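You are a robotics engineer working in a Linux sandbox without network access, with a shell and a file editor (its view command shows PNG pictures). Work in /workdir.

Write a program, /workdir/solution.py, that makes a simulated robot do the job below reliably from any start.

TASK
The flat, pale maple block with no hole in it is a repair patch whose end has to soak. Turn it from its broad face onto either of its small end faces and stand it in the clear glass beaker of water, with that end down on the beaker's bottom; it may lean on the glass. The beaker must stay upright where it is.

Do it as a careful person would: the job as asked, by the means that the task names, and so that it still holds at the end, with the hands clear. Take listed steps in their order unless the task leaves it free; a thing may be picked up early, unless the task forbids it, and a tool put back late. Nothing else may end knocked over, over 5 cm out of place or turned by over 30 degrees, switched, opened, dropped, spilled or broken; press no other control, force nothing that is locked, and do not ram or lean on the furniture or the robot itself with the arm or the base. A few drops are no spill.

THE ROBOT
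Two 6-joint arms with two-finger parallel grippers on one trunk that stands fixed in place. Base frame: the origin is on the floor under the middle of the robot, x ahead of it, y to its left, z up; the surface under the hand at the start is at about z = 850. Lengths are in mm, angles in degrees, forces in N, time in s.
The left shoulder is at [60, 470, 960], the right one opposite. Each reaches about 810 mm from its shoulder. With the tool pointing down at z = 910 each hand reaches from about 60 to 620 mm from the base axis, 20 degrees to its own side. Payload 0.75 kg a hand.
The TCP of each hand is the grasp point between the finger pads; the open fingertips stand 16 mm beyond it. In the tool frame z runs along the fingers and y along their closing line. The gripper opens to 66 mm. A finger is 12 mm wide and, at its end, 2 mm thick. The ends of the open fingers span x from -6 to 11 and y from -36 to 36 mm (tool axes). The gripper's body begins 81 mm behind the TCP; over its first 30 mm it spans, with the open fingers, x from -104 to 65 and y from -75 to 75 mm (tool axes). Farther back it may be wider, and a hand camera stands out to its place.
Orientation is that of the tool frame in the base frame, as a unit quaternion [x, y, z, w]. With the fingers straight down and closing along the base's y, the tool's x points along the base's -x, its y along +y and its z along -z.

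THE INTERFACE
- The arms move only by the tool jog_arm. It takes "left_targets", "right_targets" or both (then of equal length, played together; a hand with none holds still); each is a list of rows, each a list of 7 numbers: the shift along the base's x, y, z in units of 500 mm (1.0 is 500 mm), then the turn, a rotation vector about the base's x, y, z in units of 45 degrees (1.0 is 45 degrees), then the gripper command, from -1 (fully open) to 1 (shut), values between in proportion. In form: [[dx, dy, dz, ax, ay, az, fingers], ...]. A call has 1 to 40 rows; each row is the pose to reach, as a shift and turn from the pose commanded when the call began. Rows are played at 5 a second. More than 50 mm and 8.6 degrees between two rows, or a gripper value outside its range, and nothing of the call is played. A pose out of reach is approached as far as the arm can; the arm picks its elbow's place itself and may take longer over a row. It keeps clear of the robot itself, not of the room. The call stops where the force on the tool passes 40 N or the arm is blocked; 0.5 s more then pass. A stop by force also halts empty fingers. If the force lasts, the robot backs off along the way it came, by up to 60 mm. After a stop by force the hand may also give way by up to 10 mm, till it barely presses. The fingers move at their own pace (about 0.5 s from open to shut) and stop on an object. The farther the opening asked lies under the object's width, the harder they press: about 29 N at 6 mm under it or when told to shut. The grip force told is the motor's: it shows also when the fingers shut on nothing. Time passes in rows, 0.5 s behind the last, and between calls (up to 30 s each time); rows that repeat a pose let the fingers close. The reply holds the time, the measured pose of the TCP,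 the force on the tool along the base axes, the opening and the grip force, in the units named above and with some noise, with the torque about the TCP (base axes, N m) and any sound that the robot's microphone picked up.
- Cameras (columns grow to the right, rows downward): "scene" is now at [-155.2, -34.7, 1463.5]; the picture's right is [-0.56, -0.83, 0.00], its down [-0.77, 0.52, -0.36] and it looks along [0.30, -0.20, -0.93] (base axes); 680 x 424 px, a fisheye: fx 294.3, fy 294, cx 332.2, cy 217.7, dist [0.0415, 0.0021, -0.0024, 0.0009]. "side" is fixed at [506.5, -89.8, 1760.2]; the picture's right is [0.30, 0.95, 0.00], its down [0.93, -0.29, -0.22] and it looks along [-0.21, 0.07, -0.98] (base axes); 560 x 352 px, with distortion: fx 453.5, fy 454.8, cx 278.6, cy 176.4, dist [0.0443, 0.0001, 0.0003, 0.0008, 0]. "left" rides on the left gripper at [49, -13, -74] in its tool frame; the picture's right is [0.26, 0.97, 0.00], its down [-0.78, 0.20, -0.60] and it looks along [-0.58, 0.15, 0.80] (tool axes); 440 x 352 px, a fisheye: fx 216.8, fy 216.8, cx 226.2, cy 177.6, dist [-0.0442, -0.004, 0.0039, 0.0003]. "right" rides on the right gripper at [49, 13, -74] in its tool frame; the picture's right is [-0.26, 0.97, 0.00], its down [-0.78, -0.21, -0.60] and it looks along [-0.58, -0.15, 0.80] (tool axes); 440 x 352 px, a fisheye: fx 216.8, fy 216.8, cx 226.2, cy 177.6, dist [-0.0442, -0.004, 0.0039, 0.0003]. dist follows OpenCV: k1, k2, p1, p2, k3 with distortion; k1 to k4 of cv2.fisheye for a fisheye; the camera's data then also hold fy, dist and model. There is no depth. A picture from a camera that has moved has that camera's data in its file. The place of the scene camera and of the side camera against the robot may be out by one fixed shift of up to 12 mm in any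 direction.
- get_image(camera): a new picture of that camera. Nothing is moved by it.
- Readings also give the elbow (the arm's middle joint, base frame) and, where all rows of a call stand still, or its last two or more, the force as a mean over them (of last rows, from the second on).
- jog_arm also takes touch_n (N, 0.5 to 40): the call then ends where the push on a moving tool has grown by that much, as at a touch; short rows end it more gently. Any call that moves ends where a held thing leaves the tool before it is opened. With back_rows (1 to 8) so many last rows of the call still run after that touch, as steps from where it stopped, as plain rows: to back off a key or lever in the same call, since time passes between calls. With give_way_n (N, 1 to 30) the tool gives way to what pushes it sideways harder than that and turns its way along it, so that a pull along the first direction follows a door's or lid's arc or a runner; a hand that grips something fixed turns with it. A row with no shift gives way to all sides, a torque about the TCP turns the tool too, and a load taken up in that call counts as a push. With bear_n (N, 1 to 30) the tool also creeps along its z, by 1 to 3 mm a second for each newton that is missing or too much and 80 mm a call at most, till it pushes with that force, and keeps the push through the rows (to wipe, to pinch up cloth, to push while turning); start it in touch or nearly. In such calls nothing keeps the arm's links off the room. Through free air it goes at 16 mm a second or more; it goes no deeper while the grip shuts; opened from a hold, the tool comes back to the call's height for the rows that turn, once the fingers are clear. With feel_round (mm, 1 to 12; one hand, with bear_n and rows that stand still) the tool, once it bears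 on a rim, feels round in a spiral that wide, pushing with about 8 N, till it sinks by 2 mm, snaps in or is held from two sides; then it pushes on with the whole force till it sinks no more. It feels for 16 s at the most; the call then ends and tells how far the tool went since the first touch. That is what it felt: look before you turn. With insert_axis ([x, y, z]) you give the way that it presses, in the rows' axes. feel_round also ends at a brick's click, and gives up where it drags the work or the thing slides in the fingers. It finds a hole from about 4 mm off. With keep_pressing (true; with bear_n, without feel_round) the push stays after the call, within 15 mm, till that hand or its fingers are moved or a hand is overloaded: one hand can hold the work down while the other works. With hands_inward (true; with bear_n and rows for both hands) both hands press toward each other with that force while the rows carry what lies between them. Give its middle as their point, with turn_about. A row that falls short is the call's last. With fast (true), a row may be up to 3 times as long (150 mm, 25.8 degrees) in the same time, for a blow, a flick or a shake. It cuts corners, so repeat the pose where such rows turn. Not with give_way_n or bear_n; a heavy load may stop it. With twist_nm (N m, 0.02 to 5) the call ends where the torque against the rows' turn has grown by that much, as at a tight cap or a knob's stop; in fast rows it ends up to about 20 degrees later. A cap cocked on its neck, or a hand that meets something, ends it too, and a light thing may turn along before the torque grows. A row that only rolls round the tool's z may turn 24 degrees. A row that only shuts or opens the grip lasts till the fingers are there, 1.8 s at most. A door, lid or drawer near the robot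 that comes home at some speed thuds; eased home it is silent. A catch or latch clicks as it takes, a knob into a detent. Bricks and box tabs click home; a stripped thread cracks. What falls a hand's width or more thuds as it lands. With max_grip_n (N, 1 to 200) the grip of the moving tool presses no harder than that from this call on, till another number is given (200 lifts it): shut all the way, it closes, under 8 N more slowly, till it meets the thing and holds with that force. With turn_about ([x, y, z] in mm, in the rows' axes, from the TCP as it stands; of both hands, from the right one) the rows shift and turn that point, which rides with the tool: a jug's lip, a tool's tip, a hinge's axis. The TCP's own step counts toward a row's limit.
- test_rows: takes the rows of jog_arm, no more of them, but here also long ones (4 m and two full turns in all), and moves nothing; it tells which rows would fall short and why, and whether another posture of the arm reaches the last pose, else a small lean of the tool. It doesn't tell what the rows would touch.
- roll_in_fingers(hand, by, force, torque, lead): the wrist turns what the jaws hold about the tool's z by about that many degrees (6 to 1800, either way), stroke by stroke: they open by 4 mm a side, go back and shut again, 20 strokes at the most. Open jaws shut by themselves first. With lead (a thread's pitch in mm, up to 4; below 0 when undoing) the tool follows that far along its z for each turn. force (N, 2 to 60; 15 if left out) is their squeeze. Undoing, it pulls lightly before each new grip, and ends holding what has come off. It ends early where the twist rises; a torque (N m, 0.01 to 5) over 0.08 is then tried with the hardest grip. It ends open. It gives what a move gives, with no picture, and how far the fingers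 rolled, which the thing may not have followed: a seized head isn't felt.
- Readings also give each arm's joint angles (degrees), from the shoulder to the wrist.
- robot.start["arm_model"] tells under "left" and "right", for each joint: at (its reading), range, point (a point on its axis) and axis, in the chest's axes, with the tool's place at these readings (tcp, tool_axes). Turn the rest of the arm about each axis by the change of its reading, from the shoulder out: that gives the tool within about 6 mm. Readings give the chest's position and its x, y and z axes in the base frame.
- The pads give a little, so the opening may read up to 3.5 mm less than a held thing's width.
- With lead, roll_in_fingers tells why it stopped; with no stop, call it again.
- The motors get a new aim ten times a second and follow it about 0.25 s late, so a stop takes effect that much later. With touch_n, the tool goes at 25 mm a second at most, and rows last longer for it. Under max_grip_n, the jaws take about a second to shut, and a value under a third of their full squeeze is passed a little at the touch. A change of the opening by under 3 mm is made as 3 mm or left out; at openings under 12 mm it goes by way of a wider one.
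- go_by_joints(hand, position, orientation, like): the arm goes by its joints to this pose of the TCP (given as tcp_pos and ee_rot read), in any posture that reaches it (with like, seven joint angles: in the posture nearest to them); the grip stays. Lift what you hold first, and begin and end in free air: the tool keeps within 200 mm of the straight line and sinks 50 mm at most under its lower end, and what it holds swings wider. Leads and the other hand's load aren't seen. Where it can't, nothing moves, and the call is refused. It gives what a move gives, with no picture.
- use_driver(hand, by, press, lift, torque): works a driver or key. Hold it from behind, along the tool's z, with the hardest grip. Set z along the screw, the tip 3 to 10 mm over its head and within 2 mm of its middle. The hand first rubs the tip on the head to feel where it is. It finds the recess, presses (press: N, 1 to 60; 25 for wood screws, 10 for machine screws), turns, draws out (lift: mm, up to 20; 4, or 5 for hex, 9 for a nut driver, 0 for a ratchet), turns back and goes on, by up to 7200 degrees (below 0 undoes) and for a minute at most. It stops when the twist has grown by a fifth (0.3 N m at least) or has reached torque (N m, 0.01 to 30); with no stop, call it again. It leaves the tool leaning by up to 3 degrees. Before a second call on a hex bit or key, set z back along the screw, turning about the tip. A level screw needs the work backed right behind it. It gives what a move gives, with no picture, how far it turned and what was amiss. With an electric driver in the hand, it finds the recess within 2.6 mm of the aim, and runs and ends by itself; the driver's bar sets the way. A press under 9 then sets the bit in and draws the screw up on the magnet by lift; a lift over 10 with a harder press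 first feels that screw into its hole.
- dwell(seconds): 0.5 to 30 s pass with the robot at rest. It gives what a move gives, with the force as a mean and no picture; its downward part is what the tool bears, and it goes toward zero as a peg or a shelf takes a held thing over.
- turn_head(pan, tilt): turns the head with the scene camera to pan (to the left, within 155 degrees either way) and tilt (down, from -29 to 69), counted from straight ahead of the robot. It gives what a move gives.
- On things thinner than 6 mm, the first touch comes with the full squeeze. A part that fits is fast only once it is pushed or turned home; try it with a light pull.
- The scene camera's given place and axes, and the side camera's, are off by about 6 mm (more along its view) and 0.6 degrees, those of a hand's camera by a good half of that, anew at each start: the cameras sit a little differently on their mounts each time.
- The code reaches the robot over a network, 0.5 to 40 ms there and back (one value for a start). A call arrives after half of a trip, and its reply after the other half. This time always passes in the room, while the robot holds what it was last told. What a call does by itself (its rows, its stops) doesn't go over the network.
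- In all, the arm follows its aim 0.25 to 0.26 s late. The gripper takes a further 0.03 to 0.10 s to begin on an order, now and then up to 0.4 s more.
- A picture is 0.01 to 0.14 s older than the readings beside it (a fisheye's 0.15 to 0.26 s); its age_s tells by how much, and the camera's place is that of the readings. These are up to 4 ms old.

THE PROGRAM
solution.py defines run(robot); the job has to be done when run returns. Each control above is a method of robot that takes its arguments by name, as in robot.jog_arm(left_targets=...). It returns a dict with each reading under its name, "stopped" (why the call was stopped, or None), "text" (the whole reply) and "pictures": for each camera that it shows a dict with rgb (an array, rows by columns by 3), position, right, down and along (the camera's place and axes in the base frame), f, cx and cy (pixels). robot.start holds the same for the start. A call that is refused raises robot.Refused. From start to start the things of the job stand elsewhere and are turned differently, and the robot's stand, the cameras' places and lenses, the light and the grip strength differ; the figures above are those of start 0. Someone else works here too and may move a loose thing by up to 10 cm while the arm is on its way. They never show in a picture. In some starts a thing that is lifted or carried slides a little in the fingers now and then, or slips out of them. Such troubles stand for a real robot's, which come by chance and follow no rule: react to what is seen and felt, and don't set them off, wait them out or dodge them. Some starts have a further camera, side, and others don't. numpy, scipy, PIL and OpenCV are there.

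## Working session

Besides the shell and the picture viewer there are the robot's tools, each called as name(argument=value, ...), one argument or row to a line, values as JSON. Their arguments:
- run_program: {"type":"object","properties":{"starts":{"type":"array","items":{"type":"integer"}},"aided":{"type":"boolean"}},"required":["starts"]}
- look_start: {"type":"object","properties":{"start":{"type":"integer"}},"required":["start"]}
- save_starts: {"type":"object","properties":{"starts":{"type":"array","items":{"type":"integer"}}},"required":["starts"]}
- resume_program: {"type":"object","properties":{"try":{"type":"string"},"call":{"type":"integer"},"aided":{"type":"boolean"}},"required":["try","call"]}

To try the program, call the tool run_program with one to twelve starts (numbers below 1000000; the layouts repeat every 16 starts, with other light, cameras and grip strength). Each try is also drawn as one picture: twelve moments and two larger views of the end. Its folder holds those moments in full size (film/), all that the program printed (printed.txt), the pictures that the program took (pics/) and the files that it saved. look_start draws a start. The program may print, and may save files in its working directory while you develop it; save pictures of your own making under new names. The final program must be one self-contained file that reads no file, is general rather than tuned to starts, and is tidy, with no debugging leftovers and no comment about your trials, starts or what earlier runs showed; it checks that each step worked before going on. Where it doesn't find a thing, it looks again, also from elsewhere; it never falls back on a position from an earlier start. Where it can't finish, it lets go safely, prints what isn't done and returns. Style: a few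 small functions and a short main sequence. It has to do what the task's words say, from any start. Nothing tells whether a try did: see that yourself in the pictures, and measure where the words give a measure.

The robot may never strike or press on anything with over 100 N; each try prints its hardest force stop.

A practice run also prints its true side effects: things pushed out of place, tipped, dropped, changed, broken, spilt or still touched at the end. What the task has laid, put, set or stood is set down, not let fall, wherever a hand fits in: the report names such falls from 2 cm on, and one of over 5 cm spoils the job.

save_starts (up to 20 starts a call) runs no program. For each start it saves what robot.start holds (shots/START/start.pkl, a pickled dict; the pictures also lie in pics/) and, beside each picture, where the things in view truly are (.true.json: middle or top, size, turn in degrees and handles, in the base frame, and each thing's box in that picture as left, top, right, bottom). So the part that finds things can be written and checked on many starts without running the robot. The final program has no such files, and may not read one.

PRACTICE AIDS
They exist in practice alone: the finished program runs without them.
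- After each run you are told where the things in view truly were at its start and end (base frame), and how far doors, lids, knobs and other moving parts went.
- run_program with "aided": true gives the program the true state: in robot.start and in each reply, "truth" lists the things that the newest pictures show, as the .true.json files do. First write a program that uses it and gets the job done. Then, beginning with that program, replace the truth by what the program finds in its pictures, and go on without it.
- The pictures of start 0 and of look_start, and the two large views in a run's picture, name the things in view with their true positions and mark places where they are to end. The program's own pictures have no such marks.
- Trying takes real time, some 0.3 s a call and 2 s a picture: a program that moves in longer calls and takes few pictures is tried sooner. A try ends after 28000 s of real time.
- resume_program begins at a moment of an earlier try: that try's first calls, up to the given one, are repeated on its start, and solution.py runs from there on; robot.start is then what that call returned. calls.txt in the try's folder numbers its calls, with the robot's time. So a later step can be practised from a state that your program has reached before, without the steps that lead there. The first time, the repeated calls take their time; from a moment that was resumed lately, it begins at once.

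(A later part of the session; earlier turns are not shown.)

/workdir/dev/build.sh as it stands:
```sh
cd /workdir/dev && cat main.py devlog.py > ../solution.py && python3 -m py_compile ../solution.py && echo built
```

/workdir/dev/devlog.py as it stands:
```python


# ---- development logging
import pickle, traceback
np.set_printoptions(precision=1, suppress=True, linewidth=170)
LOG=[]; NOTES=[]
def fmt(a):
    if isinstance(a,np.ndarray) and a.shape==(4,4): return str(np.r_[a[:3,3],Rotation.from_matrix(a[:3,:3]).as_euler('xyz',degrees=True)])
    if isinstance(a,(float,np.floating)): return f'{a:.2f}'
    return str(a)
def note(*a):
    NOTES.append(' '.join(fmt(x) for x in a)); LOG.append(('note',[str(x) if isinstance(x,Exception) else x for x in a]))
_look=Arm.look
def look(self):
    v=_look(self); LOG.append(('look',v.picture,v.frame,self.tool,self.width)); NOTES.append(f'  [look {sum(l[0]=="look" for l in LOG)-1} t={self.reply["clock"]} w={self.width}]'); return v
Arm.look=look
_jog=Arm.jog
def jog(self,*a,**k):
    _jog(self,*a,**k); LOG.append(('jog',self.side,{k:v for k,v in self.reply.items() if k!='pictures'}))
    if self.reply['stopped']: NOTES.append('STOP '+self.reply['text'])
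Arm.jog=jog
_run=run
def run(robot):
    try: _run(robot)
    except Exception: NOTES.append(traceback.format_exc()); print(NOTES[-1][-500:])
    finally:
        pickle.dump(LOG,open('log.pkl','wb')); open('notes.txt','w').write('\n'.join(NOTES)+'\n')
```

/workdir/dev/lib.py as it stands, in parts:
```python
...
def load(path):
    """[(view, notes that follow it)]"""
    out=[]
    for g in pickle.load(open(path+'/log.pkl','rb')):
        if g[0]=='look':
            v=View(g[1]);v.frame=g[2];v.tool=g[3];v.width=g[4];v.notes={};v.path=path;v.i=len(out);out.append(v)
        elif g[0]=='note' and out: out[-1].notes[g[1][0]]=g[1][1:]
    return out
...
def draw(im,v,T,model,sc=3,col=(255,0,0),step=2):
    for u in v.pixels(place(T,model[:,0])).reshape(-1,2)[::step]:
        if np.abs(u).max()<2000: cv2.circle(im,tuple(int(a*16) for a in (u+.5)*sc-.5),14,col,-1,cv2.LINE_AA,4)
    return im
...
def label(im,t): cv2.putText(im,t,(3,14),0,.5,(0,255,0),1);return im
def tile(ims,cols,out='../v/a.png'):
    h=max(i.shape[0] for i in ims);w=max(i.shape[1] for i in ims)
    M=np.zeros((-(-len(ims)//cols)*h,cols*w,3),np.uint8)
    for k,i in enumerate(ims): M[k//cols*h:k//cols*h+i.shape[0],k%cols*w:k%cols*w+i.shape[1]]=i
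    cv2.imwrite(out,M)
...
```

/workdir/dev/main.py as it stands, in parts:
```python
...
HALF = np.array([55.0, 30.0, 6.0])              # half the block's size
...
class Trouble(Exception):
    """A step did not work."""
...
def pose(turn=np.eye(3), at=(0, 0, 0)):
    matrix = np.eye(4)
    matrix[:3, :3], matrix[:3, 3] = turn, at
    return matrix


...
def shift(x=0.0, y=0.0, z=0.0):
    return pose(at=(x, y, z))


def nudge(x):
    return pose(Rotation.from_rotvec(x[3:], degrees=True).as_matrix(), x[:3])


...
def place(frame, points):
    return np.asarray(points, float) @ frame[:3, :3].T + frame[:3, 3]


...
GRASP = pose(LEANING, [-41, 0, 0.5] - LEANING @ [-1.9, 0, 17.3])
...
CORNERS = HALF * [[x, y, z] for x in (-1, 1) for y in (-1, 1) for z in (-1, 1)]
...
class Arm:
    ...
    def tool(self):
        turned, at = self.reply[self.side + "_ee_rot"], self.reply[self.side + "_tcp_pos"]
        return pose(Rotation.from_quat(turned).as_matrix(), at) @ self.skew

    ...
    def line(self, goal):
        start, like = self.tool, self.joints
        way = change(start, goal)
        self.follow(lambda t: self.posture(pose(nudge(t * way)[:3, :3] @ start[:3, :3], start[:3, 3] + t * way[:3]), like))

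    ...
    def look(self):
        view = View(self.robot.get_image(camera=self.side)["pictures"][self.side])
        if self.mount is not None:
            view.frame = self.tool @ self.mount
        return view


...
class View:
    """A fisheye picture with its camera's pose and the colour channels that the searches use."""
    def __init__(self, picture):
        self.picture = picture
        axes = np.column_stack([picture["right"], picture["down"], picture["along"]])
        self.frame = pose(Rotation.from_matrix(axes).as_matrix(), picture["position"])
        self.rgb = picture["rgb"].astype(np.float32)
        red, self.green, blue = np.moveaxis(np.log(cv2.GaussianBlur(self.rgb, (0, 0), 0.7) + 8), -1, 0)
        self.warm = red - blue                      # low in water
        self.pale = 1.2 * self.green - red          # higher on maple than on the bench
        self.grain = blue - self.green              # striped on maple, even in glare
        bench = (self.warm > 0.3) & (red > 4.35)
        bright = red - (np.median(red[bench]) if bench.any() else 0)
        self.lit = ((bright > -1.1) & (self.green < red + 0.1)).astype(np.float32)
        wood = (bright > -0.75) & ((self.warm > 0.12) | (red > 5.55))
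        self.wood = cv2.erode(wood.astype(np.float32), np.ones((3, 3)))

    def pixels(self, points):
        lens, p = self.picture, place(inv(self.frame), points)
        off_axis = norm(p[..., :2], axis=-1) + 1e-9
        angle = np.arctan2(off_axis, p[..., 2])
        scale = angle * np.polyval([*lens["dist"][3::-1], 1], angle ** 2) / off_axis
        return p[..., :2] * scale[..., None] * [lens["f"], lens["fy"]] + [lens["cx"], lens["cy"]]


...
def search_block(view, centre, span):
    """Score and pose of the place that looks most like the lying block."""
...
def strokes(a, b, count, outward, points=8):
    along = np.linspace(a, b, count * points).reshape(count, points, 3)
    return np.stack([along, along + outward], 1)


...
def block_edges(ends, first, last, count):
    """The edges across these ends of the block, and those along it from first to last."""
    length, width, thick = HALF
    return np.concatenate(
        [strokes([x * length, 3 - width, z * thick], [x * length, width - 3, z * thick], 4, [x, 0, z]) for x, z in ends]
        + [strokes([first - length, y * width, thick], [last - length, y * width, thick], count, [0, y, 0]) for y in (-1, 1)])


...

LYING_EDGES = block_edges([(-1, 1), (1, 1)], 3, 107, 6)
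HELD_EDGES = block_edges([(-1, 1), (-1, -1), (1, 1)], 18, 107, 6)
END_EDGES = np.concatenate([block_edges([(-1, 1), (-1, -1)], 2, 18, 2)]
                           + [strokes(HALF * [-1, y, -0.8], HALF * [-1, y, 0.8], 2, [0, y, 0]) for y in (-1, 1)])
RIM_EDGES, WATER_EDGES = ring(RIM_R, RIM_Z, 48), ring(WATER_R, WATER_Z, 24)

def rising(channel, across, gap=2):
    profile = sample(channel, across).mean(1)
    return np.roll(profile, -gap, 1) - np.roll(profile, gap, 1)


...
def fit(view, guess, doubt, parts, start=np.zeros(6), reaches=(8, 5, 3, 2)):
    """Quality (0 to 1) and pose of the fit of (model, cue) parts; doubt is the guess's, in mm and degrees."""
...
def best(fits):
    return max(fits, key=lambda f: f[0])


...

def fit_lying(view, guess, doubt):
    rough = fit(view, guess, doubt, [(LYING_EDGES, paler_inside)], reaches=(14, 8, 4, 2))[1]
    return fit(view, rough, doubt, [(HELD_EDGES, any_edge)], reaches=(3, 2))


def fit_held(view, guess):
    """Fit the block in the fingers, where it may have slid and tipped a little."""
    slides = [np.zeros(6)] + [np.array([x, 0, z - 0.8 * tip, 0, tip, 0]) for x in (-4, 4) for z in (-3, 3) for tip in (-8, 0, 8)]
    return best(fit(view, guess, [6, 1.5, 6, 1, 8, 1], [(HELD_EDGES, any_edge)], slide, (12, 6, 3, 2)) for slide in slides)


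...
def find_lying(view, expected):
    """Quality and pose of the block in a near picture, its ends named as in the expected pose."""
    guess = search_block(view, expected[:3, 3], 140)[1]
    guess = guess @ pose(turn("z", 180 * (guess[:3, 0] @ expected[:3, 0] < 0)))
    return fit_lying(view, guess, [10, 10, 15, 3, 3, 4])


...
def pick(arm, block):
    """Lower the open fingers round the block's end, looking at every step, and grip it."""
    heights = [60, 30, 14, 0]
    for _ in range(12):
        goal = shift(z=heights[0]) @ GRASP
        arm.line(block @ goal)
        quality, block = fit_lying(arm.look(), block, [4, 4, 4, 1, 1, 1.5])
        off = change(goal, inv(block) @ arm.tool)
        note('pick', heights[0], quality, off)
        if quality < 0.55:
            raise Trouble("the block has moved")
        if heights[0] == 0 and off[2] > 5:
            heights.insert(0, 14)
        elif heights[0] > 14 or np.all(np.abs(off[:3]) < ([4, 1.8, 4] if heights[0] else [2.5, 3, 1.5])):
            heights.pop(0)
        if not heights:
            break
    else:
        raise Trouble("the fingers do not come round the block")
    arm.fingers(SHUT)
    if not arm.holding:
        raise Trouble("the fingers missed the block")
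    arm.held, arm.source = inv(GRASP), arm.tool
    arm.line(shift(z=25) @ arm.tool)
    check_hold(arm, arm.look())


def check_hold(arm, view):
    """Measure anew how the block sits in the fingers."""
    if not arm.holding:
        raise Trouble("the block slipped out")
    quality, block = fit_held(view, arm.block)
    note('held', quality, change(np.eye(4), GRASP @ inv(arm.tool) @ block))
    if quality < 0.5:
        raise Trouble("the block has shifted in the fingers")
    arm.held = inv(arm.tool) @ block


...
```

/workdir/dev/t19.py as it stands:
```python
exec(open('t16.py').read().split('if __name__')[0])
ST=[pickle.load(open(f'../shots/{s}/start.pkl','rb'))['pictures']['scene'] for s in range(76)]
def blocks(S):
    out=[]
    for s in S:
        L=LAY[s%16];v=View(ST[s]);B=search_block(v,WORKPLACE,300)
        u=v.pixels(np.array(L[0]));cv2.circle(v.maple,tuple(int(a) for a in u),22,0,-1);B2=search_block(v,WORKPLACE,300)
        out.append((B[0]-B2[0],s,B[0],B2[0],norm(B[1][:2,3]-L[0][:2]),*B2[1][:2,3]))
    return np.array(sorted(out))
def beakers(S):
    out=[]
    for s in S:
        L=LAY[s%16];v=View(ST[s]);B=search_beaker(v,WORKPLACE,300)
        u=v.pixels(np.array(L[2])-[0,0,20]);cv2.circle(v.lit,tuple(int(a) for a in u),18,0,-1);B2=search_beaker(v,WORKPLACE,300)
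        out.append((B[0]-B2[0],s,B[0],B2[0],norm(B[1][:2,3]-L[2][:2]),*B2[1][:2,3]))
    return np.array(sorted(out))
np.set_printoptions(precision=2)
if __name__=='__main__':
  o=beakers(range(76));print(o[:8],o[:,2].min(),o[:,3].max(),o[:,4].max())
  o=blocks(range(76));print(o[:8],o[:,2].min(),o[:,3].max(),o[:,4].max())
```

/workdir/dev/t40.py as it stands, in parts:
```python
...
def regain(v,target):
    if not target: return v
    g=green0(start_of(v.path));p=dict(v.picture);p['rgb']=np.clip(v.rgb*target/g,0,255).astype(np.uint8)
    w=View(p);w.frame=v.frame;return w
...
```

View /workdir/v/a.png

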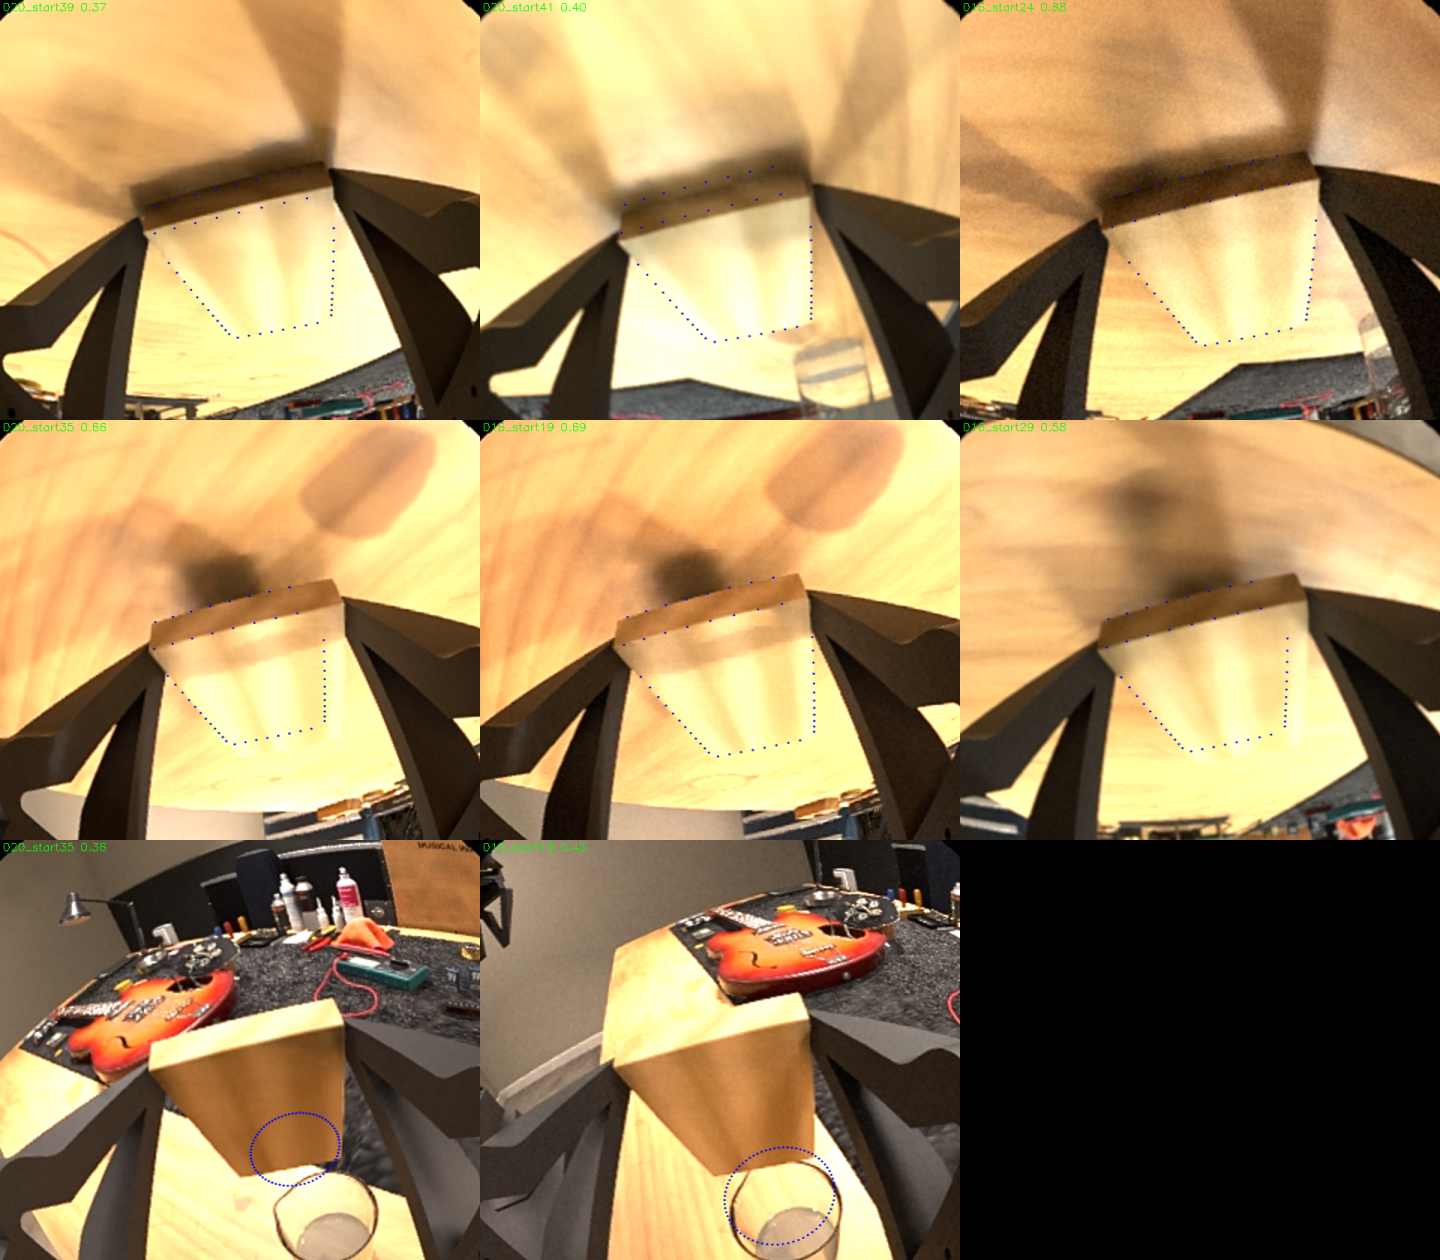

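```bash
cd /workdir/dev; python3 - <<'E'
s=open('main.py').read()
a=s.index("        self.warm = red - blue ");b=s.index("    def pixels(self")
s=s[:a]+'''        bench = (red - blue > 0.3) & (red > 4.35)
        bench_red, bench_warm = (np.median(c[bench]) if bench.any() else 0 for c in (red, red - blue))
        self.warm = np.where(red > 5.55, bench_warm, red - blue)    # low in water; glare counts as bench
        self.pale = 1.2 * self.green - red                          # higher on maple than on the bench
        self.grain = blue - self.green                              # striped on maple, even in glare
        self.lit = np.float32((red > bench_red - 1.1) & (self.green < red + 0.1))
        self.wood = cv2.erode(np.float32((red > bench_red - 0.75) & (self.warm > 0.12)), np.ones((3, 3)))

'''+s[b:]
open('main.py','w').write(s)
E
sh build.sh; grep -h "^pick" ../runs/0{09,15,16,20}_*/notes.txt | awk '$3<0.66' | sort -k3 -n | cut -c1-70 | tr '\n' ';'
cat > t48.py <<'E'
exec(open('t40.py').read().split('def one(')[0])
np.set_printoptions(precision=2)
def mk(w):
    def cue(view,across):
        return np.tanh(norm([norm(rising(view.rgb, across), axis=-1) / 45, rising(view.pale, across) / 0.04, w*rising(view.grain, across) / 0.04],axis=0))
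    return cue
def routes(v,g,doubt):
    out=[]
    for w in(0,.7,1.2):
        c=mk(w)
        rough = fit(v, g, doubt, [(LYING_EDGES, paler_inside)], reaches=(14, 8, 4, 2))[1]
        a=fit(v, rough, doubt, [(HELD_EDGES, c)], reaches=(3, 2))
        b=fit(v,g,doubt,[(HELD_EDGES,c)],reaches=(8,5,3,2))
        out+=[a,b,best([a,b])]
    return out
def one(p):
    V=load(p);R=[];prev=None;rng=np.random.default_rng(2)
    for v in V:
        if 'hover' in v.notes: prev=v.notes['hover'][2]
        if 'pick' in v.notes:
            h,q,o=v.notes['pick'];T=shift(z=h)@GRASP;T=pose(nudge(o)[:3,:3]@T[:3,:3],T[:3,3]+o[:3]);B=v.tool@inv(T)
            r=[[(q_,norm(place(F,[-41,0,0])-place(B,[-41,0,0]))) for q_,F in routes(regain(v,t),prev,[4,4,4,1,1,1.5])] for t in(0,200,215)]
            R.append((q,h,p[-11:]+f'/{v.i}',r));prev=B
    return R
if __name__=='__main__':
    with Pool(2) as pool: R=sum(pool.map(one,sorted(sum((glob.glob(f'../runs/{a}_*') for a in sys.argv[1:]),[]))),[])
    good=np.array([r[3] for r in R if r[0]>.55]);bad=np.array([r[3] for r in R if r[0]<=.55]);print(good.shape,bad.shape)
    for k,t in enumerate((0,200,215)):
        for i in range(9): print(t,(0,.7,1.2)[i//3],'abx'[i%3],'q',np.sort(good[:,k,i,0])[[0,1,3,8]],'err',np.sort(good[:,k,i,1])[[-20,-8,-3,-1]],'moved q',np.sort(bad[:,k,i,0])[-3:])
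E
export OMP_NUM_THREADS=1; time python3 t48.py 016 020
```

```text
built
pick 30 0.07 [ 1.1 -3.2  0.3 -0.2 -0.2 -0.7];pick 30 0.09 [-1.9 -0.7 -3.6  0.4  0.1 -2.3];pick 30 0.12 [ -5.6  -6.7 -13.6  -0.2   0.    0.7];pick 60 0.13 [-5.6  8.  -6.4  0.2  0.2  0.6];pick 30 0.14 [ 5.4  6.7 -2.5  0.3  0.2 -0.9];pick 30 0.14 [-1.7  4.3 -7.9  0.4  0.7 -0.5];pick 60 0.18 [ 7.4 -1.6  1.5  0.1  0.5  0.7];pick 30 0.19 [-2.6 -3.6 -4.3 -0.1  1.1 -0. ];pick 60 0.22 [-2.2  8.8 -4.5  0.2  0.6 -0.4];pick 60 0.22 [-3.6 -8.9 -7.3  0.  -1.   4.6];pick 30 0.25 [-3.1 -4.9 -8.9 -0.1  1.5 -4.9];pick 60 0.29 [ 7.3  6.2  1.3  0.7 -0.3  2.7];pick 30 0.32 [ 3.   0.7  6.1  0.3 -0.3  3.7];pick 30 0.32 [ 6.9  8.3  0.4  0.2  0.6 -0.6];pick 14 0.38 [ 1.9  1.4  2.8  0.  -0.1  0.3];pick 60 0.39 [ 3.2  0.  -3.2  0.9  2.2 -4.6];pick 30 0.41 [ 0.5  8.  -1.5  1.2  0.4 -5.3];pick 0 0.46 [ 3.4 -1.2 -3.4  1.  -2.1  1.7];pick 0 0.46 [-3.4 -0.4 -0.7  0.   0.3 -0.5];pick 0 0.49 [-1.7  0.8 -0.1 -0.1  0.4 -0. ];pick 0 0.53 [ 0.   0.8 -0.6  3.5 -0.5 -0. ];pick 14 0.53 [-0.2 -0.4 -0.  -0.2 -0.2  0. ];pick 0 0.54 [-2.3  1.7  3.3 -0.9  1.8 -1.7];pick 30 0.62 [-3.1 -1.6 -0.8 -0.1  0.  -0.1];pick 0 0.64 [-1.6 -2.6 -1.6 -0.5 -0.3  0.4];pick 0 0.64 [-2.5 -0.1 -0.8 -0.6 -0.8 -0.3];pick 14 0.64 [-1.4 -0.3  1.   2.4  0.2 -0. ];pick 60 0.64 [-7.4 -3.4 -0.3  0.4 -1.   0.5];pick 0 0.65 [ 0.4 -0.3 -0.4 -0.2  0.   0.1];(121, 3, 9, 2) (9, 3, 9, 2)
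0 0 a q [0.67 0.68 0.69 0.73] err [0.01 0.05 0.14 0.88] moved q [0.23 0.31 0.32]
0 0 b q [0.29 0.49 0.58 0.67] err [ 0.33  6.1  18.44 23.5 ] moved q [0.29 0.31 0.34]
0 0 x q [0.67 0.68 0.7  0.74] err [0.06 0.13 0.66 0.88] moved q [0.29 0.31 0.34]
0 0.7 a q [0.69 0.7  0.72 0.75] err [0.22 0.89 2.32 3.66] moved q [0.24 0.31 0.35]
0 0.7 b q [0.3  0.39 0.64 0.7 ] err [ 0.45  5.29 18.54 21.51] moved q [0.29 0.35 0.36]
0 0.7 x q [0.7  0.7  0.72 0.76] err [0.22 0.67 2.32 3.58] moved q [0.29 0.35 0.36]
0 1.2 a q [0.67 0.72 0.73 0.77] err [0.67 2.16 3.11 3.53] moved q [0.26 0.34 0.36]
0 1.2 b q [0.28 0.37 0.59 0.71] err [ 2.    6.27 18.91 19.85] moved q [0.31 0.37 0.37]
0 1.2 x q [0.72 0.73 0.75 0.77] err [0.45 2.16 3.   3.45] moved q [0.31 0.37 0.37]
200 0 a q [0.53 0.61 0.64 0.66] err [1.08 2.41 4.15 4.69] moved q [0.24 0.34 0.37]
200 0 b q [0.26 0.46 0.59 0.65] err [ 1.91  6.1   7.7  24.65] moved q [0.25 0.35 0.39]
200 0 x q [0.61 0.65 0.67 0.69] err [1.03 1.73 2.8  4.69] moved q [0.25 0.35 0.39]
200 0.7 a q [0.6  0.67 0.71 0.76] err [1.17 2.21 4.13 4.48] moved q [0.26 0.36 0.38]
200 0.7 b q [0.41 0.42 0.63 0.67] err [ 1.93  6.04  8.41 22.51] moved q [0.26 0.36 0.38]
200 0.7 x q [0.7  0.71 0.75 0.78] err [0.96 1.52 3.58 4.48] moved q [0.26 0.36 0.38]
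200 1.2 a q [0.67 0.72 0.77 0.8 ] err [1.51 2.41 4.04 4.63] moved q [0.27 0.28 0.37]
200 1.2 b q [0.44 0.48 0.57 0.66] err [ 2.02  7.04 17.18 18.73] moved q [0.29 0.4  0.43]
200 1.2 x q [0.77 0.77 0.8  0.81] err [1.18 2.13 4.04 4.63] moved q [0.29 0.4  0.43]
215 0 a q [0.37 0.42 0.53 0.64] err [1.44 2.85 3.92 4.27] moved q [0.27 0.35 0.4 ]
215 0 b q [0.24 0.3  0.5  0.59] err [ 2.12  6.78  9.46 16.66] moved q [0.26 0.4  0.41]
215 0 x q [0.53 0.56 0.63 0.64] err [1.07 2.   3.49 3.96] moved q [0.27 0.4  0.41]
215 0.7 a q [0.52 0.54 0.65 0.74] err [1.29 2.11 3.78 3.91] moved q [0.27 0.37 0.42]
215 0.7 b q [0.37 0.47 0.6  0.65] err [ 2.54  7.3  16.75 19.63] moved q [0.29 0.4  0.41]
215 0.7 x q [0.68 0.71 0.72 0.76] err [1.12 1.67 2.57 3.91] moved q [0.29 0.41 0.42]
215 1.2 a q [0.56 0.64 0.68 0.78] err [1.64 2.56 3.51 4.4 ] moved q [0.3  0.38 0.43]
215 1.2 b q [0.42 0.5  0.6  0.64] err [ 2.73  7.18 17.93 19.55] moved q [0.3  0.42 0.42]
215 1.2 x q [0.73 0.79 0.79 0.8 ] err [1.27 2.18 2.57 4.4 ] moved q [0.3  0.42 0.43]
real	0m50.733s
user	1m30.607s
sys	0m2.126s
```

```bash
cd /workdir/dev; cat > t49.py <<'E'
exec(open('t48.py').read().split('if __name__')[0])
def one(p):
    V=load(p);R=[];prev=None
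    for v in V:
        if 'hover' in v.notes: prev=v.notes['hover'][2]
        if 'pick' in v.notes:
            h,q,o=v.notes['pick'];T=shift(z=h)@GRASP;T=pose(nudge(o)[:3,:3]@T[:3,:3],T[:3,3]+o[:3]);B=v.tool@inv(T)
            if q>.55 and h<20:
              for t in(0,215):
                w=regain(v,t);q2,F=routes(w,prev,[4,4,4,1,1,1.5])[5];e=place(inv(B)@F,[-41,0,0])-[-41,0,0]
                if norm(e)>1.9:
                    im=draw(draw(big(w,3),w,B,HELD_EDGES,step=2),w,F,HELD_EDGES,col=(0,0,255),step=2)[250:800,300:1000]
                    R.append(label(im.copy(),f'{p[-11:]} h{h} g{t} {q:.2f} {q2:.2f} {e.round(1)} prev {(place(inv(B)@prev,[-41,0,0])-[-41,0,0]).round(1)}'))
            prev=B
    return R
if __name__=='__main__':
    with Pool(2) as pool: R=sum(pool.map(one,sorted(sum((glob.glob(f'../runs/{a}_*') for a in sys.argv[1:]),[]))),[])
    print(len(R));tile(R[:6],2)
E
export OMP_NUM_THREADS=1; python3 t49.py 016 020
```

```text
5
```

View /workdir/v/a.png

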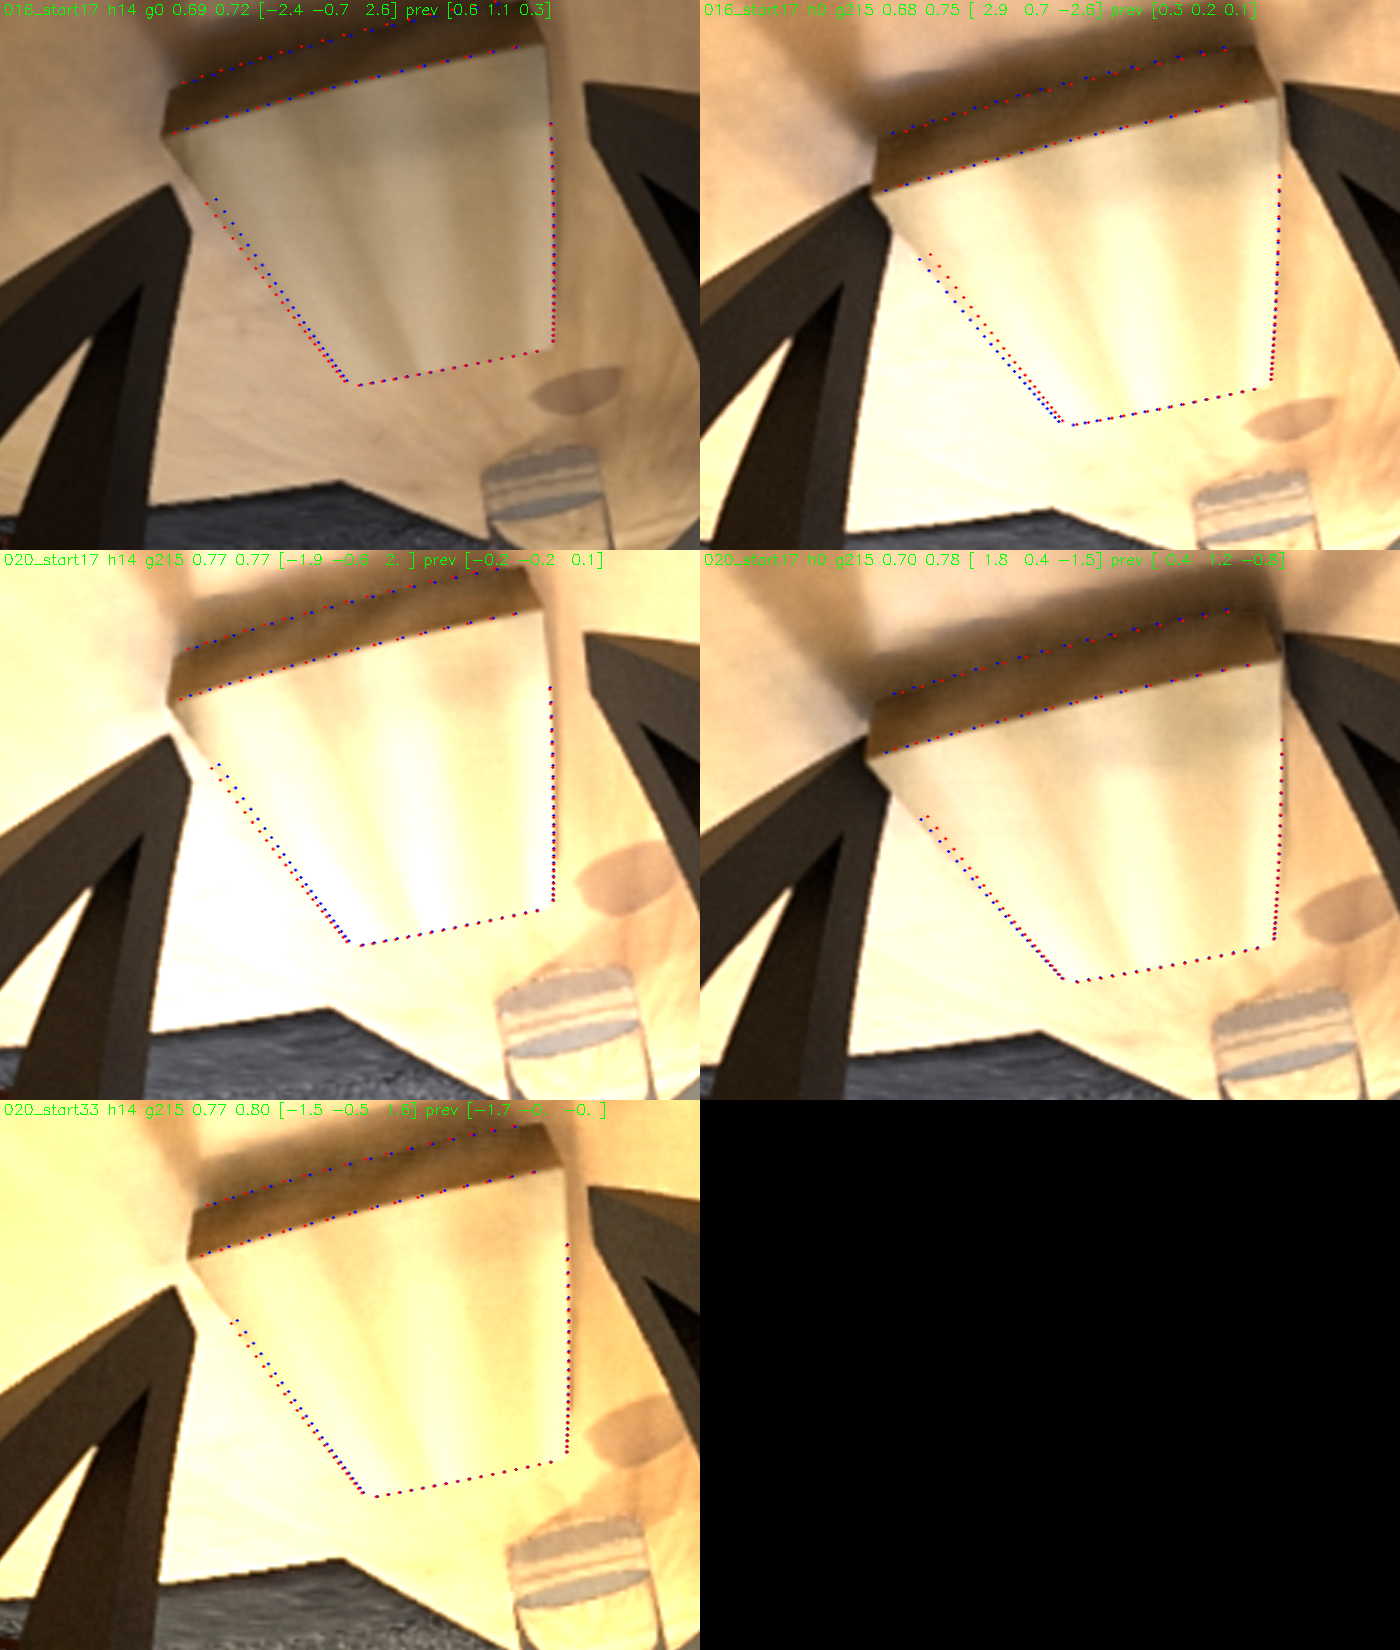

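```bash
cd /workdir/dev; cat > t50.py <<'E'
exec(open('t48.py').read().split('def routes')[0])
SIDES=np.concatenate([strokes(HALF * [-1, y, -0.8], HALF * [-1, y, 0.8], 2, [0, y, 0]) for y in (-1, 1)])
ALL=[(-1, 1), (-1, -1), (1, 1)]
M=[HELD_EDGES,np.r_[HELD_EDGES,SIDES],np.r_[block_edges(ALL,3,107,7),SIDES],np.r_[HELD_EDGES,END_EDGES[8:]]]
def routes(v,g,doubt):
    out=[];rough = fit(v, g, doubt, [(LYING_EDGES, paler_inside)], reaches=(14, 8, 4, 2))[1]
    for w in(0,.7):
      c=mk(w)
      for m in M:
        out.append(best(fit(v, s, doubt, [(m, c)], reaches=r) for s,r in((rough,(3,2)),(g,(8,5,3,2)))))
    return out
def one(p):
    V=load(p);R=[];prev=None
    for v in V:
        if 'hover' in v.notes: prev=v.notes['hover'][2]
        if 'pick' in v.notes:
            h,q,o=v.notes['pick'];T=shift(z=h)@GRASP;T=pose(nudge(o)[:3,:3]@T[:3,:3],T[:3,3]+o[:3]);B=v.tool@inv(T)
            r=[[(q_,*(place(inv(B)@F,[-41,0,0])+[41,0,0])) for q_,F in routes(regain(v,t),prev,[4,4,4,1,1,1.5])] for t in(0,200,215)]
            R.append((q,h,p[-11:]+f'/{v.i}',r));prev=B
    return R
if __name__=='__main__':
    with Pool(2) as pool: R=sum(pool.map(one,sorted(sum((glob.glob(f'../runs/{a}_*') for a in sys.argv[1:]),[]))),[])
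    good=np.array([r[3] for r in R if r[0]>.55]);bad=np.array([r[3] for r in R if r[0]<=.55]);h=np.array([r[1] for r in R if r[0]>.55])
    ref=np.median(good[:,0,:,1:],1)
    for k,t in enumerate((0,200,215)):
        for i in range(8):
            e=norm(good[:,k,i,1:]-ref,axis=1)
            print(t,(0,.7)[i//4],i%4,'q',np.sort(good[:,k,i,0])[[0,1,3,8]],'err',np.sort(e[h<20])[[-20,-8,-3,-1]],np.sort(e[h>20])[-1:],'bias',good[h==0,k,i,1:].mean(0),'moved q',np.sort(bad[:,k,i,0])[-2:])
E
export OMP_NUM_THREADS=1; time python3 t50.py 015 016 020
```

```text
0 0 0 q [0.67 0.68 0.7  0.72] err [0.78 1.46 2.39 2.92] [2.18] bias [ 0.01  0.   -0.01] moved q [0.34 0.39]
0 0 1 q [0.66 0.67 0.69 0.71] err [0.17 0.28 0.48 0.86] [1.63] bias [-0.19 -0.07  0.15] moved q [0.32 0.35]
0 0 2 q [0.66 0.66 0.7  0.71] err [0.16 0.22 0.61 0.76] [0.89] bias [-0.31 -0.08  0.25] moved q [0.33 0.33]
0 0 3 q [0.64 0.66 0.69 0.7 ] err [0.25 0.35 0.44 0.76] [0.42] bias [-0.32 -0.09  0.27] moved q [0.31 0.33]
0 0.7 0 q [0.7  0.7  0.72 0.74] err [0.74 1.2  1.86 2.83] [1.72] bias [ 0.02  0.01 -0.04] moved q [0.36 0.39]
0 0.7 1 q [0.67 0.7  0.71 0.74] err [0.25 0.37 0.46 0.56] [0.65] bias [-0.12 -0.07  0.08] moved q [0.34 0.36]
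0 0.7 2 q [0.67 0.67 0.69 0.73] err [0.13 0.21 0.31 0.81] [0.4] bias [-0.2  -0.08  0.17] moved q [0.34 0.35]
0 0.7 3 q [0.67 0.67 0.69 0.72] err [0.15 0.31 0.36 0.48] [0.75] bias [-0.24 -0.08  0.21] moved q [0.33 0.34]
200 0 0 q [0.61 0.62 0.65 0.68] err [0.9  1.61 2.79 4.29] [3.49] bias [ 0.21 -0.02 -0.15] moved q [0.38 0.39]
200 0 1 q [0.59 0.6  0.65 0.7 ] err [0.3  0.49 1.   1.21] [2.51] bias [-0.11 -0.08  0.1 ] moved q [0.35 0.38]
200 0 2 q [0.57 0.61 0.64 0.7 ] err [0.42 0.61 0.87 2.28] [2.09] bias [-0.27 -0.1   0.24] moved q [0.35 0.37]
200 0 3 q [0.61 0.61 0.65 0.69] err [0.3  0.57 0.8  0.88] [1.42] bias [-0.26 -0.11  0.23] moved q [0.38 0.38]
200 0.7 0 q [0.7  0.71 0.73 0.76] err [1.46 2.88 3.6  4.07] [3.53] bias [ 0.43  0.04 -0.38] moved q [0.38 0.39]
200 0.7 1 q [0.65 0.7  0.71 0.73] err [0.41 0.59 0.97 3.58] [1.64] bias [ 0.08 -0.08 -0.08] moved q [0.37 0.38]
200 0.7 2 q [0.67 0.67 0.7  0.72] err [0.28 0.59 2.59 3.77] [2.23] bias [-0.   -0.07 -0.01] moved q [0.37 0.38]
200 0.7 3 q [0.66 0.66 0.7  0.72] err [0.26 0.43 0.54 1.13] [2.12] bias [-0.16 -0.1   0.14] moved q [0.39 0.39]
215 0 0 q [0.53 0.56 0.6  0.64] err [0.96 1.63 3.18 4.02] [2.67] bias [ 0.31  0.04 -0.2 ] moved q [0.4  0.41]
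215 0 1 q [0.58 0.58 0.61 0.66] err [0.35 0.47 1.01 1.4 ] [3.44] bias [-0.14 -0.07  0.16] moved q [0.37 0.37]
215 0 2 q [0.57 0.59 0.6  0.67] err [0.45 0.61 0.89 1.56] [2.74] bias [-0.24 -0.09  0.25] moved q [0.36 0.38]
215 0 3 q [0.58 0.59 0.62 0.65] err [0.47 0.59 0.81 1.16] [2.85] bias [-0.3 -0.1  0.3] moved q [0.37 0.39]
215 0.7 0 q [0.68 0.71 0.72 0.75] err [1.02 2.37 3.17 3.81] [2.9] bias [ 0.27  0.02 -0.23] moved q [0.42 0.43]
215 0.7 1 q [0.64 0.66 0.7  0.73] err [0.4  0.53 1.05 2.93] [2.13] bias [ 0.   -0.07 -0.01] moved q [0.39 0.39]
215 0.7 2 q [0.66 0.68 0.7  0.72] err [0.35 0.45 1.17 3.23] [1.55] bias [-0.07 -0.08  0.06] moved q [0.37 0.39]
215 0.7 3 q [0.66 0.68 0.68 0.71] err [0.33 0.55 0.69 0.98] [2.58] bias [-0.2  -0.09  0.18] moved q [0.38 0.39]
real	2m28.950s
user	4m9.936s
sys	0m3.132s
```

```bash
cd /workdir/dev; cat > t51.py <<'E'
exec(open('t50.py').read().split('def routes')[0])
def fh(view,guess,m,c):
    slides = [np.zeros(6)] + [np.array([x, 0, z - 0.8 * tip, 0, tip, 0]) for x in (-4, 4) for z in (-3, 3) for tip in (-8, 0, 8)]
    return best(fit(view, guess, [6, 1.5, 6, 1, 8, 1], [(m, c)], slide, (12, 6, 3, 2)) for slide in slides)
VAR=[(0,0),(3,.7),(0,.7)]
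def one(p):
    V=load(p);R=[]
    L=next((v for v in V if 'held' in v.notes),None);K=next((v for v in V if 'peek' in v.notes),None);I=[v for v in V if 'insert' in v.notes][-1:]
    for k,v in enumerate([L,K]+I):
        if v is None: continue
        B=v.tool@inv(GRASP)@nudge(v.notes['held'][1]);G=v.tool@inv(GRASP) if k<2 else B@nudge([1.5,-.5,1,0,1,0])
        R.append((k,p[-11:],[[(q,*(place(inv(B)@F,[55,0,0])-[55,0,0])) for q,F in [fh(regain(v,t),G,M[m],mk(w)) for m,w in VAR]] for t in(0,215)]))
    return R
if __name__=='__main__':
    with Pool(2) as pool: R=sum(pool.map(one,sorted(sum((glob.glob(f'../runs/{a}_*') for a in sys.argv[1:]),[]))),[])
    for k in range(3):
        A=np.array([r[2] for r in R if r[0]==k]);N=[r[1] for r in R if r[0]==k]
        for t in range(2):
            for i,va in enumerate(VAR):
                a=A[:,t,i];print(('lift','peek','ins')[k],(0,215)[t],va,'q',np.sort(a[:,0])[:3],'median',np.median(a[:,1:],0),'max',np.abs(a[:,1:]).max(0),'y',np.sort(abs(a[:,2]))[-3:],N[np.argmax(norm(a[:,1:],axis=1))])
E
export OMP_NUM_THREADS=1; time python3 t51.py 015 016 020
```

```text
Traceback (most recent call last):
  File "/workdir/dev/t51.py", line 1, in <module>
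    exec(open('t50.py').read().split('def routes')[0])
    ~~~~^^^^^^^^^^^^^^^^^^^^^^^^^^^^^^^^^^^^^^^^^^^^^^
  File "<string>", line 1
    exec(open('t48.py').read().split('
                                     ^
SyntaxError: unterminated string literal (detected at line 1)

real	0m0.058s
user	0m0.034s
sys	0m0.012s
```

```bash
cd /workdir/dev; sed -i "1s/.*/exec(open('t50.py').read().split('\\\\ndef routes')[0])/" t51.py; head -1 t51.py; export OMP_NUM_THREADS=1; time python3 t51.py 015 016 020
```

```text
exec(open('t50.py').read().split('\ndef routes')[0])
lift 0 (0, 0) q [0.65 0.66 0.66] median [-0.  0.  0.] max [0.03 0.01 0.01] y [0.01 0.01 0.01] 020_start42
lift 0 (3, 0.7) q [0.6  0.65 0.66] median [-0.44  0.03  0.05] max [2.76 4.89 7.15] y [0.26 0.46 4.89] 015_start23
lift 0 (0, 0.7) q [0.67 0.68 0.68] median [ 0.03 -0.02  0.02] max [1.15 0.15 0.25] y [0.08 0.12 0.15] 020_start39
lift 215 (0, 0) q [0.58 0.58 0.61] median [ 0.24 -0.02  0.1 ] max [ 6.34  7.58 12.69] y [7.31 7.38 7.58] 020_start35
lift 215 (3, 0.7) q [0.64 0.64 0.65] median [-0.35  0.01  0.07] max [2.33 1.63 9.69] y [0.6  0.63 1.63] 015_start23
lift 215 (0, 0.7) q [0.68 0.72 0.73] median [ 0.19  0.   -0.01] max [11.2   2.64  4.29] y [0.46 0.59 2.64] 020_start37
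peek 0 (0, 0) q [0.76 0.77 0.8 ] median [-0. -0. -0.] max [0.17 0.09 0.05] y [0.08 0.08 0.09] 016_start26
peek 0 (3, 0.7) q [0.79 0.8  0.8 ] median [ 0.04 -0.15 -0.13] max [1.4  1.44 1.66] y [0.72 0.75 1.44] 015_start16
peek 0 (0, 0.7) q [0.8  0.81 0.81] median [ 0.19 -0.07 -0.16] max [2.17 1.36 1.69] y [0.5  0.57 1.36] 015_start15
peek 215 (0, 0) q [0.76 0.77 0.78] median [-0.07  0.02  0.19] max [1.51 0.59 0.68] y [0.4  0.48 0.59] 020_start36
peek 215 (3, 0.7) q [0.79 0.79 0.8 ] median [ 0.   -0.03  0.11] max [1.32 1.4  1.65] y [0.62 0.68 1.4 ] 015_start16
peek 215 (0, 0.7) q [0.79 0.8  0.8 ] median [ 0.13 -0.01  0.04] max [2.16 0.73 0.78] y [0.47 0.52 0.73] 015_start15
ins 0 (0, 0) q [0.59 0.65 0.69] median [ 0.   -0.01 -0.  ] max [ 9.03  6.16 16.74] y [0.19 2.56 6.16] 015_start24
ins 0 (3, 0.7) q [0.56 0.61 0.63] median [-0.36 -0.02 -0.07] max [16.32  2.91 24.32] y [1.93 2.58 2.91] 015_start17
ins 0 (0, 0.7) q [0.61 0.67 0.7 ] median [ 0.01 -0.02 -0.14] max [ 1.01  3.54 21.45] y [0.45 0.7  3.54] 015_start16
ins 215 (0, 0) q [0.65 0.65 0.71] median [-0.1  -0.02  0.12] max [ 9.48  6.45 16.66] y [0.22 0.26 6.45] 015_start24
ins 215 (3, 0.7) q [0.57 0.59 0.64] median [-0.35  0.01 -0.  ] max [ 7.27  2.8  13.06] y [1.82 1.93 2.8 ] 015_start28
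ins 215 (0, 0.7) q [0.61 0.68 0.69] median [-0.05 -0.02 -0.04] max [3.25 2.93 1.9 ] y [0.41 0.78 2.93] 015_start16
real	3m0.285s
user	5m22.299s
sys	0m2.599s
```

```bash
cd /workdir/dev; python3 - <<'E'
s=open('main.py').read()
a=s.index("LYING_EDGES = ");b=s.index("RIM_EDGES, WATER_EDGES")
s=s[:a]+'''END_SIDES = np.concatenate([strokes(HALF * [-1, y, -0.8], HALF * [-1, y, 0.8], 2, [0, y, 0]) for y in (-1, 1)])
FACE_EDGES = block_edges([(-1, 1), (1, 1)], 3, 107, 6)
HELD_EDGES = block_edges([(-1, 1), (-1, -1), (1, 1)], 18, 107, 6)
LYING_EDGES = np.r_[HELD_EDGES, block_edges([], 2, 18, 2), END_SIDES]
END_EDGES = np.r_[block_edges([(-1, 1), (-1, -1)], 2, 18, 2), END_SIDES]
'''+s[b:]
a=s.index("def fit_lying(");b=s.index("def fit_held(")
s=s[:a]+'''def fit_lying(view, guess, doubt):
    """Fit the block on the bench, with and without the help of its paleness, which glare wipes out."""
    rough = fit(view, guess, doubt, [(FACE_EDGES, paler_inside)], reaches=(14, 8, 4, 2))[1]
    parts = [(LYING_EDGES, any_edge)]
    return best([fit(view, rough, doubt, parts, reaches=(3, 2)), fit(view, guess, doubt, parts)])


'''+s[b:]
s=s.replace("""    arm.line(shift(z=25) @ arm.tool)
    check_hold(arm, arm.look())
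""","""    arm.line(shift(z=25) @ arm.tool)
    if not arm.holding:
        raise Trouble("the block slipped out")
""")
s=s.replace("if quality < 0.55:\n            raise Trouble(\"the block has moved\")","if quality < 0.5:\n            raise Trouble(\"the block has moved\")")
open('main.py','w').write(s)
E
sh build.sh; cat > t46.py <<'E'
exec(open('t44.py').read().split("if __name__")[0])
from multiprocessing import Pool
np.set_printoptions(precision=2)
def hand(a):
    (n,p,f,T),t=a;v=View(p);v.frame=f;v=regain(v,t)
    s=search_block(v,T[:3,3]+[9,7,0],140)[0];q,F=find_lying(v,shift(9,7)@T)
    cv2.fillConvexPoly(v.wood,cv2.convexHull(v.pixels(place(T,CORNERS*1.1)).astype(np.int32)),0)
    s2=search_block(v,T[:3,3]+[9,7,0],140)[0];q2,F2=find_lying(v,shift(9,7)@T)
    return q,norm((F-T)[:3,3]),np.degrees(norm((F-T)[:3,2])),s,s2,q2
if __name__=='__main__':
    D=pickle.load(open('hov.pkl','rb'));D=D[:-8]+[D[-8],D[-5],D[-4],D[-1]]
    with Pool(2) as pool:
        for t in(0,90,212,230):
            r=np.array(pool.map(hand,[(d,t) for d in D]))
            print(t,'q',np.sort(r[:,0])[:4],'err',np.sort(r[:,1])[-4:],'tilt',np.sort(r[:,2])[-3:],'score',np.sort(r[:,3])[:3],'false',np.sort(r[:,4])[-3:],np.sort(r[:,5])[-3:])
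E
export OMP_NUM_THREADS=1; time python3 t46.py; sed -i 's/range(76)/range(156)/g; s/v.maple/v.wood/' t19.py; python3 t19.py
```

```text
built
0 q [0.72 0.75 0.75 0.76] err [2.8  3.11 4.16 4.34] tilt [1.36 2.37 2.97] score [0.69 0.7  0.72] false [0.51 0.51 0.53] [0.55 0.55 0.56]
90 q [0.71 0.73 0.74 0.75] err [2.87 3.1  3.72 4.1 ] tilt [1.4  2.66 3.02] score [0.69 0.7  0.71] false [0.49 0.5  0.52] [0.5  0.53 0.56]
212 q [0.71 0.74 0.75 0.76] err [3.47 4.76 5.21 8.01] tilt [2.89 3.29 3.46] score [0.62 0.62 0.68] false [0.55 0.56 0.56] [0.59 0.59 0.59]
230 q [0.67 0.67 0.68 0.7 ] err [4.18 4.44 4.51 6.  ] tilt [3.12 5.03 6.12] score [0.65 0.66 0.66] false [0.57 0.58 0.61] [0.61 0.62 0.63]
[[   0.11   82.      0.43    0.32    7.07  280.    -88.  ]
 [   0.12  108.      0.46    0.34    9.06  308.    -56.  ]
 [   0.12   34.      0.42    0.31   17.03  284.    -74.  ]
 [   0.13    0.      0.55    0.42    2.83  208.   -260.  ]
 [   0.14  114.      0.48    0.34    5.1   286.    -94.  ]
 [   0.14   66.      0.41    0.27    7.07  284.    -94.  ]
 [   0.15  130.      0.36    0.21   11.4   282.    -76.  ]
 [   0.15   80.      0.55    0.4     5.66  214.   -284.  ]] 0.3645855784416199 0.5267192721366882 31.016124838541646
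[[   0.2    55.      0.74    0.54    4.48  190.11  290.09]
 [   0.23   87.      0.74    0.51    9.42  192.    270.  ]
 [   0.24  134.      0.87    0.63   12.4   200.    102.  ]
 [   0.26  135.      0.77    0.51   11.    187.53  -14.85]
 [   0.27  118.      0.84    0.57    2.58  214.    116.  ]
 [   0.28  119.      0.73    0.45    7.77  248.47 -128.12]
 [   0.28    7.      0.72    0.44    2.46  185.86   16.86]
 [   0.3   104.      0.84    0.54   18.44  198.81   22.31]] 0.7229254245758057 0.7007788419723511 26.03526282114948
real	1m2.791s
user	1m53.155s
sys	0m0.930s
```

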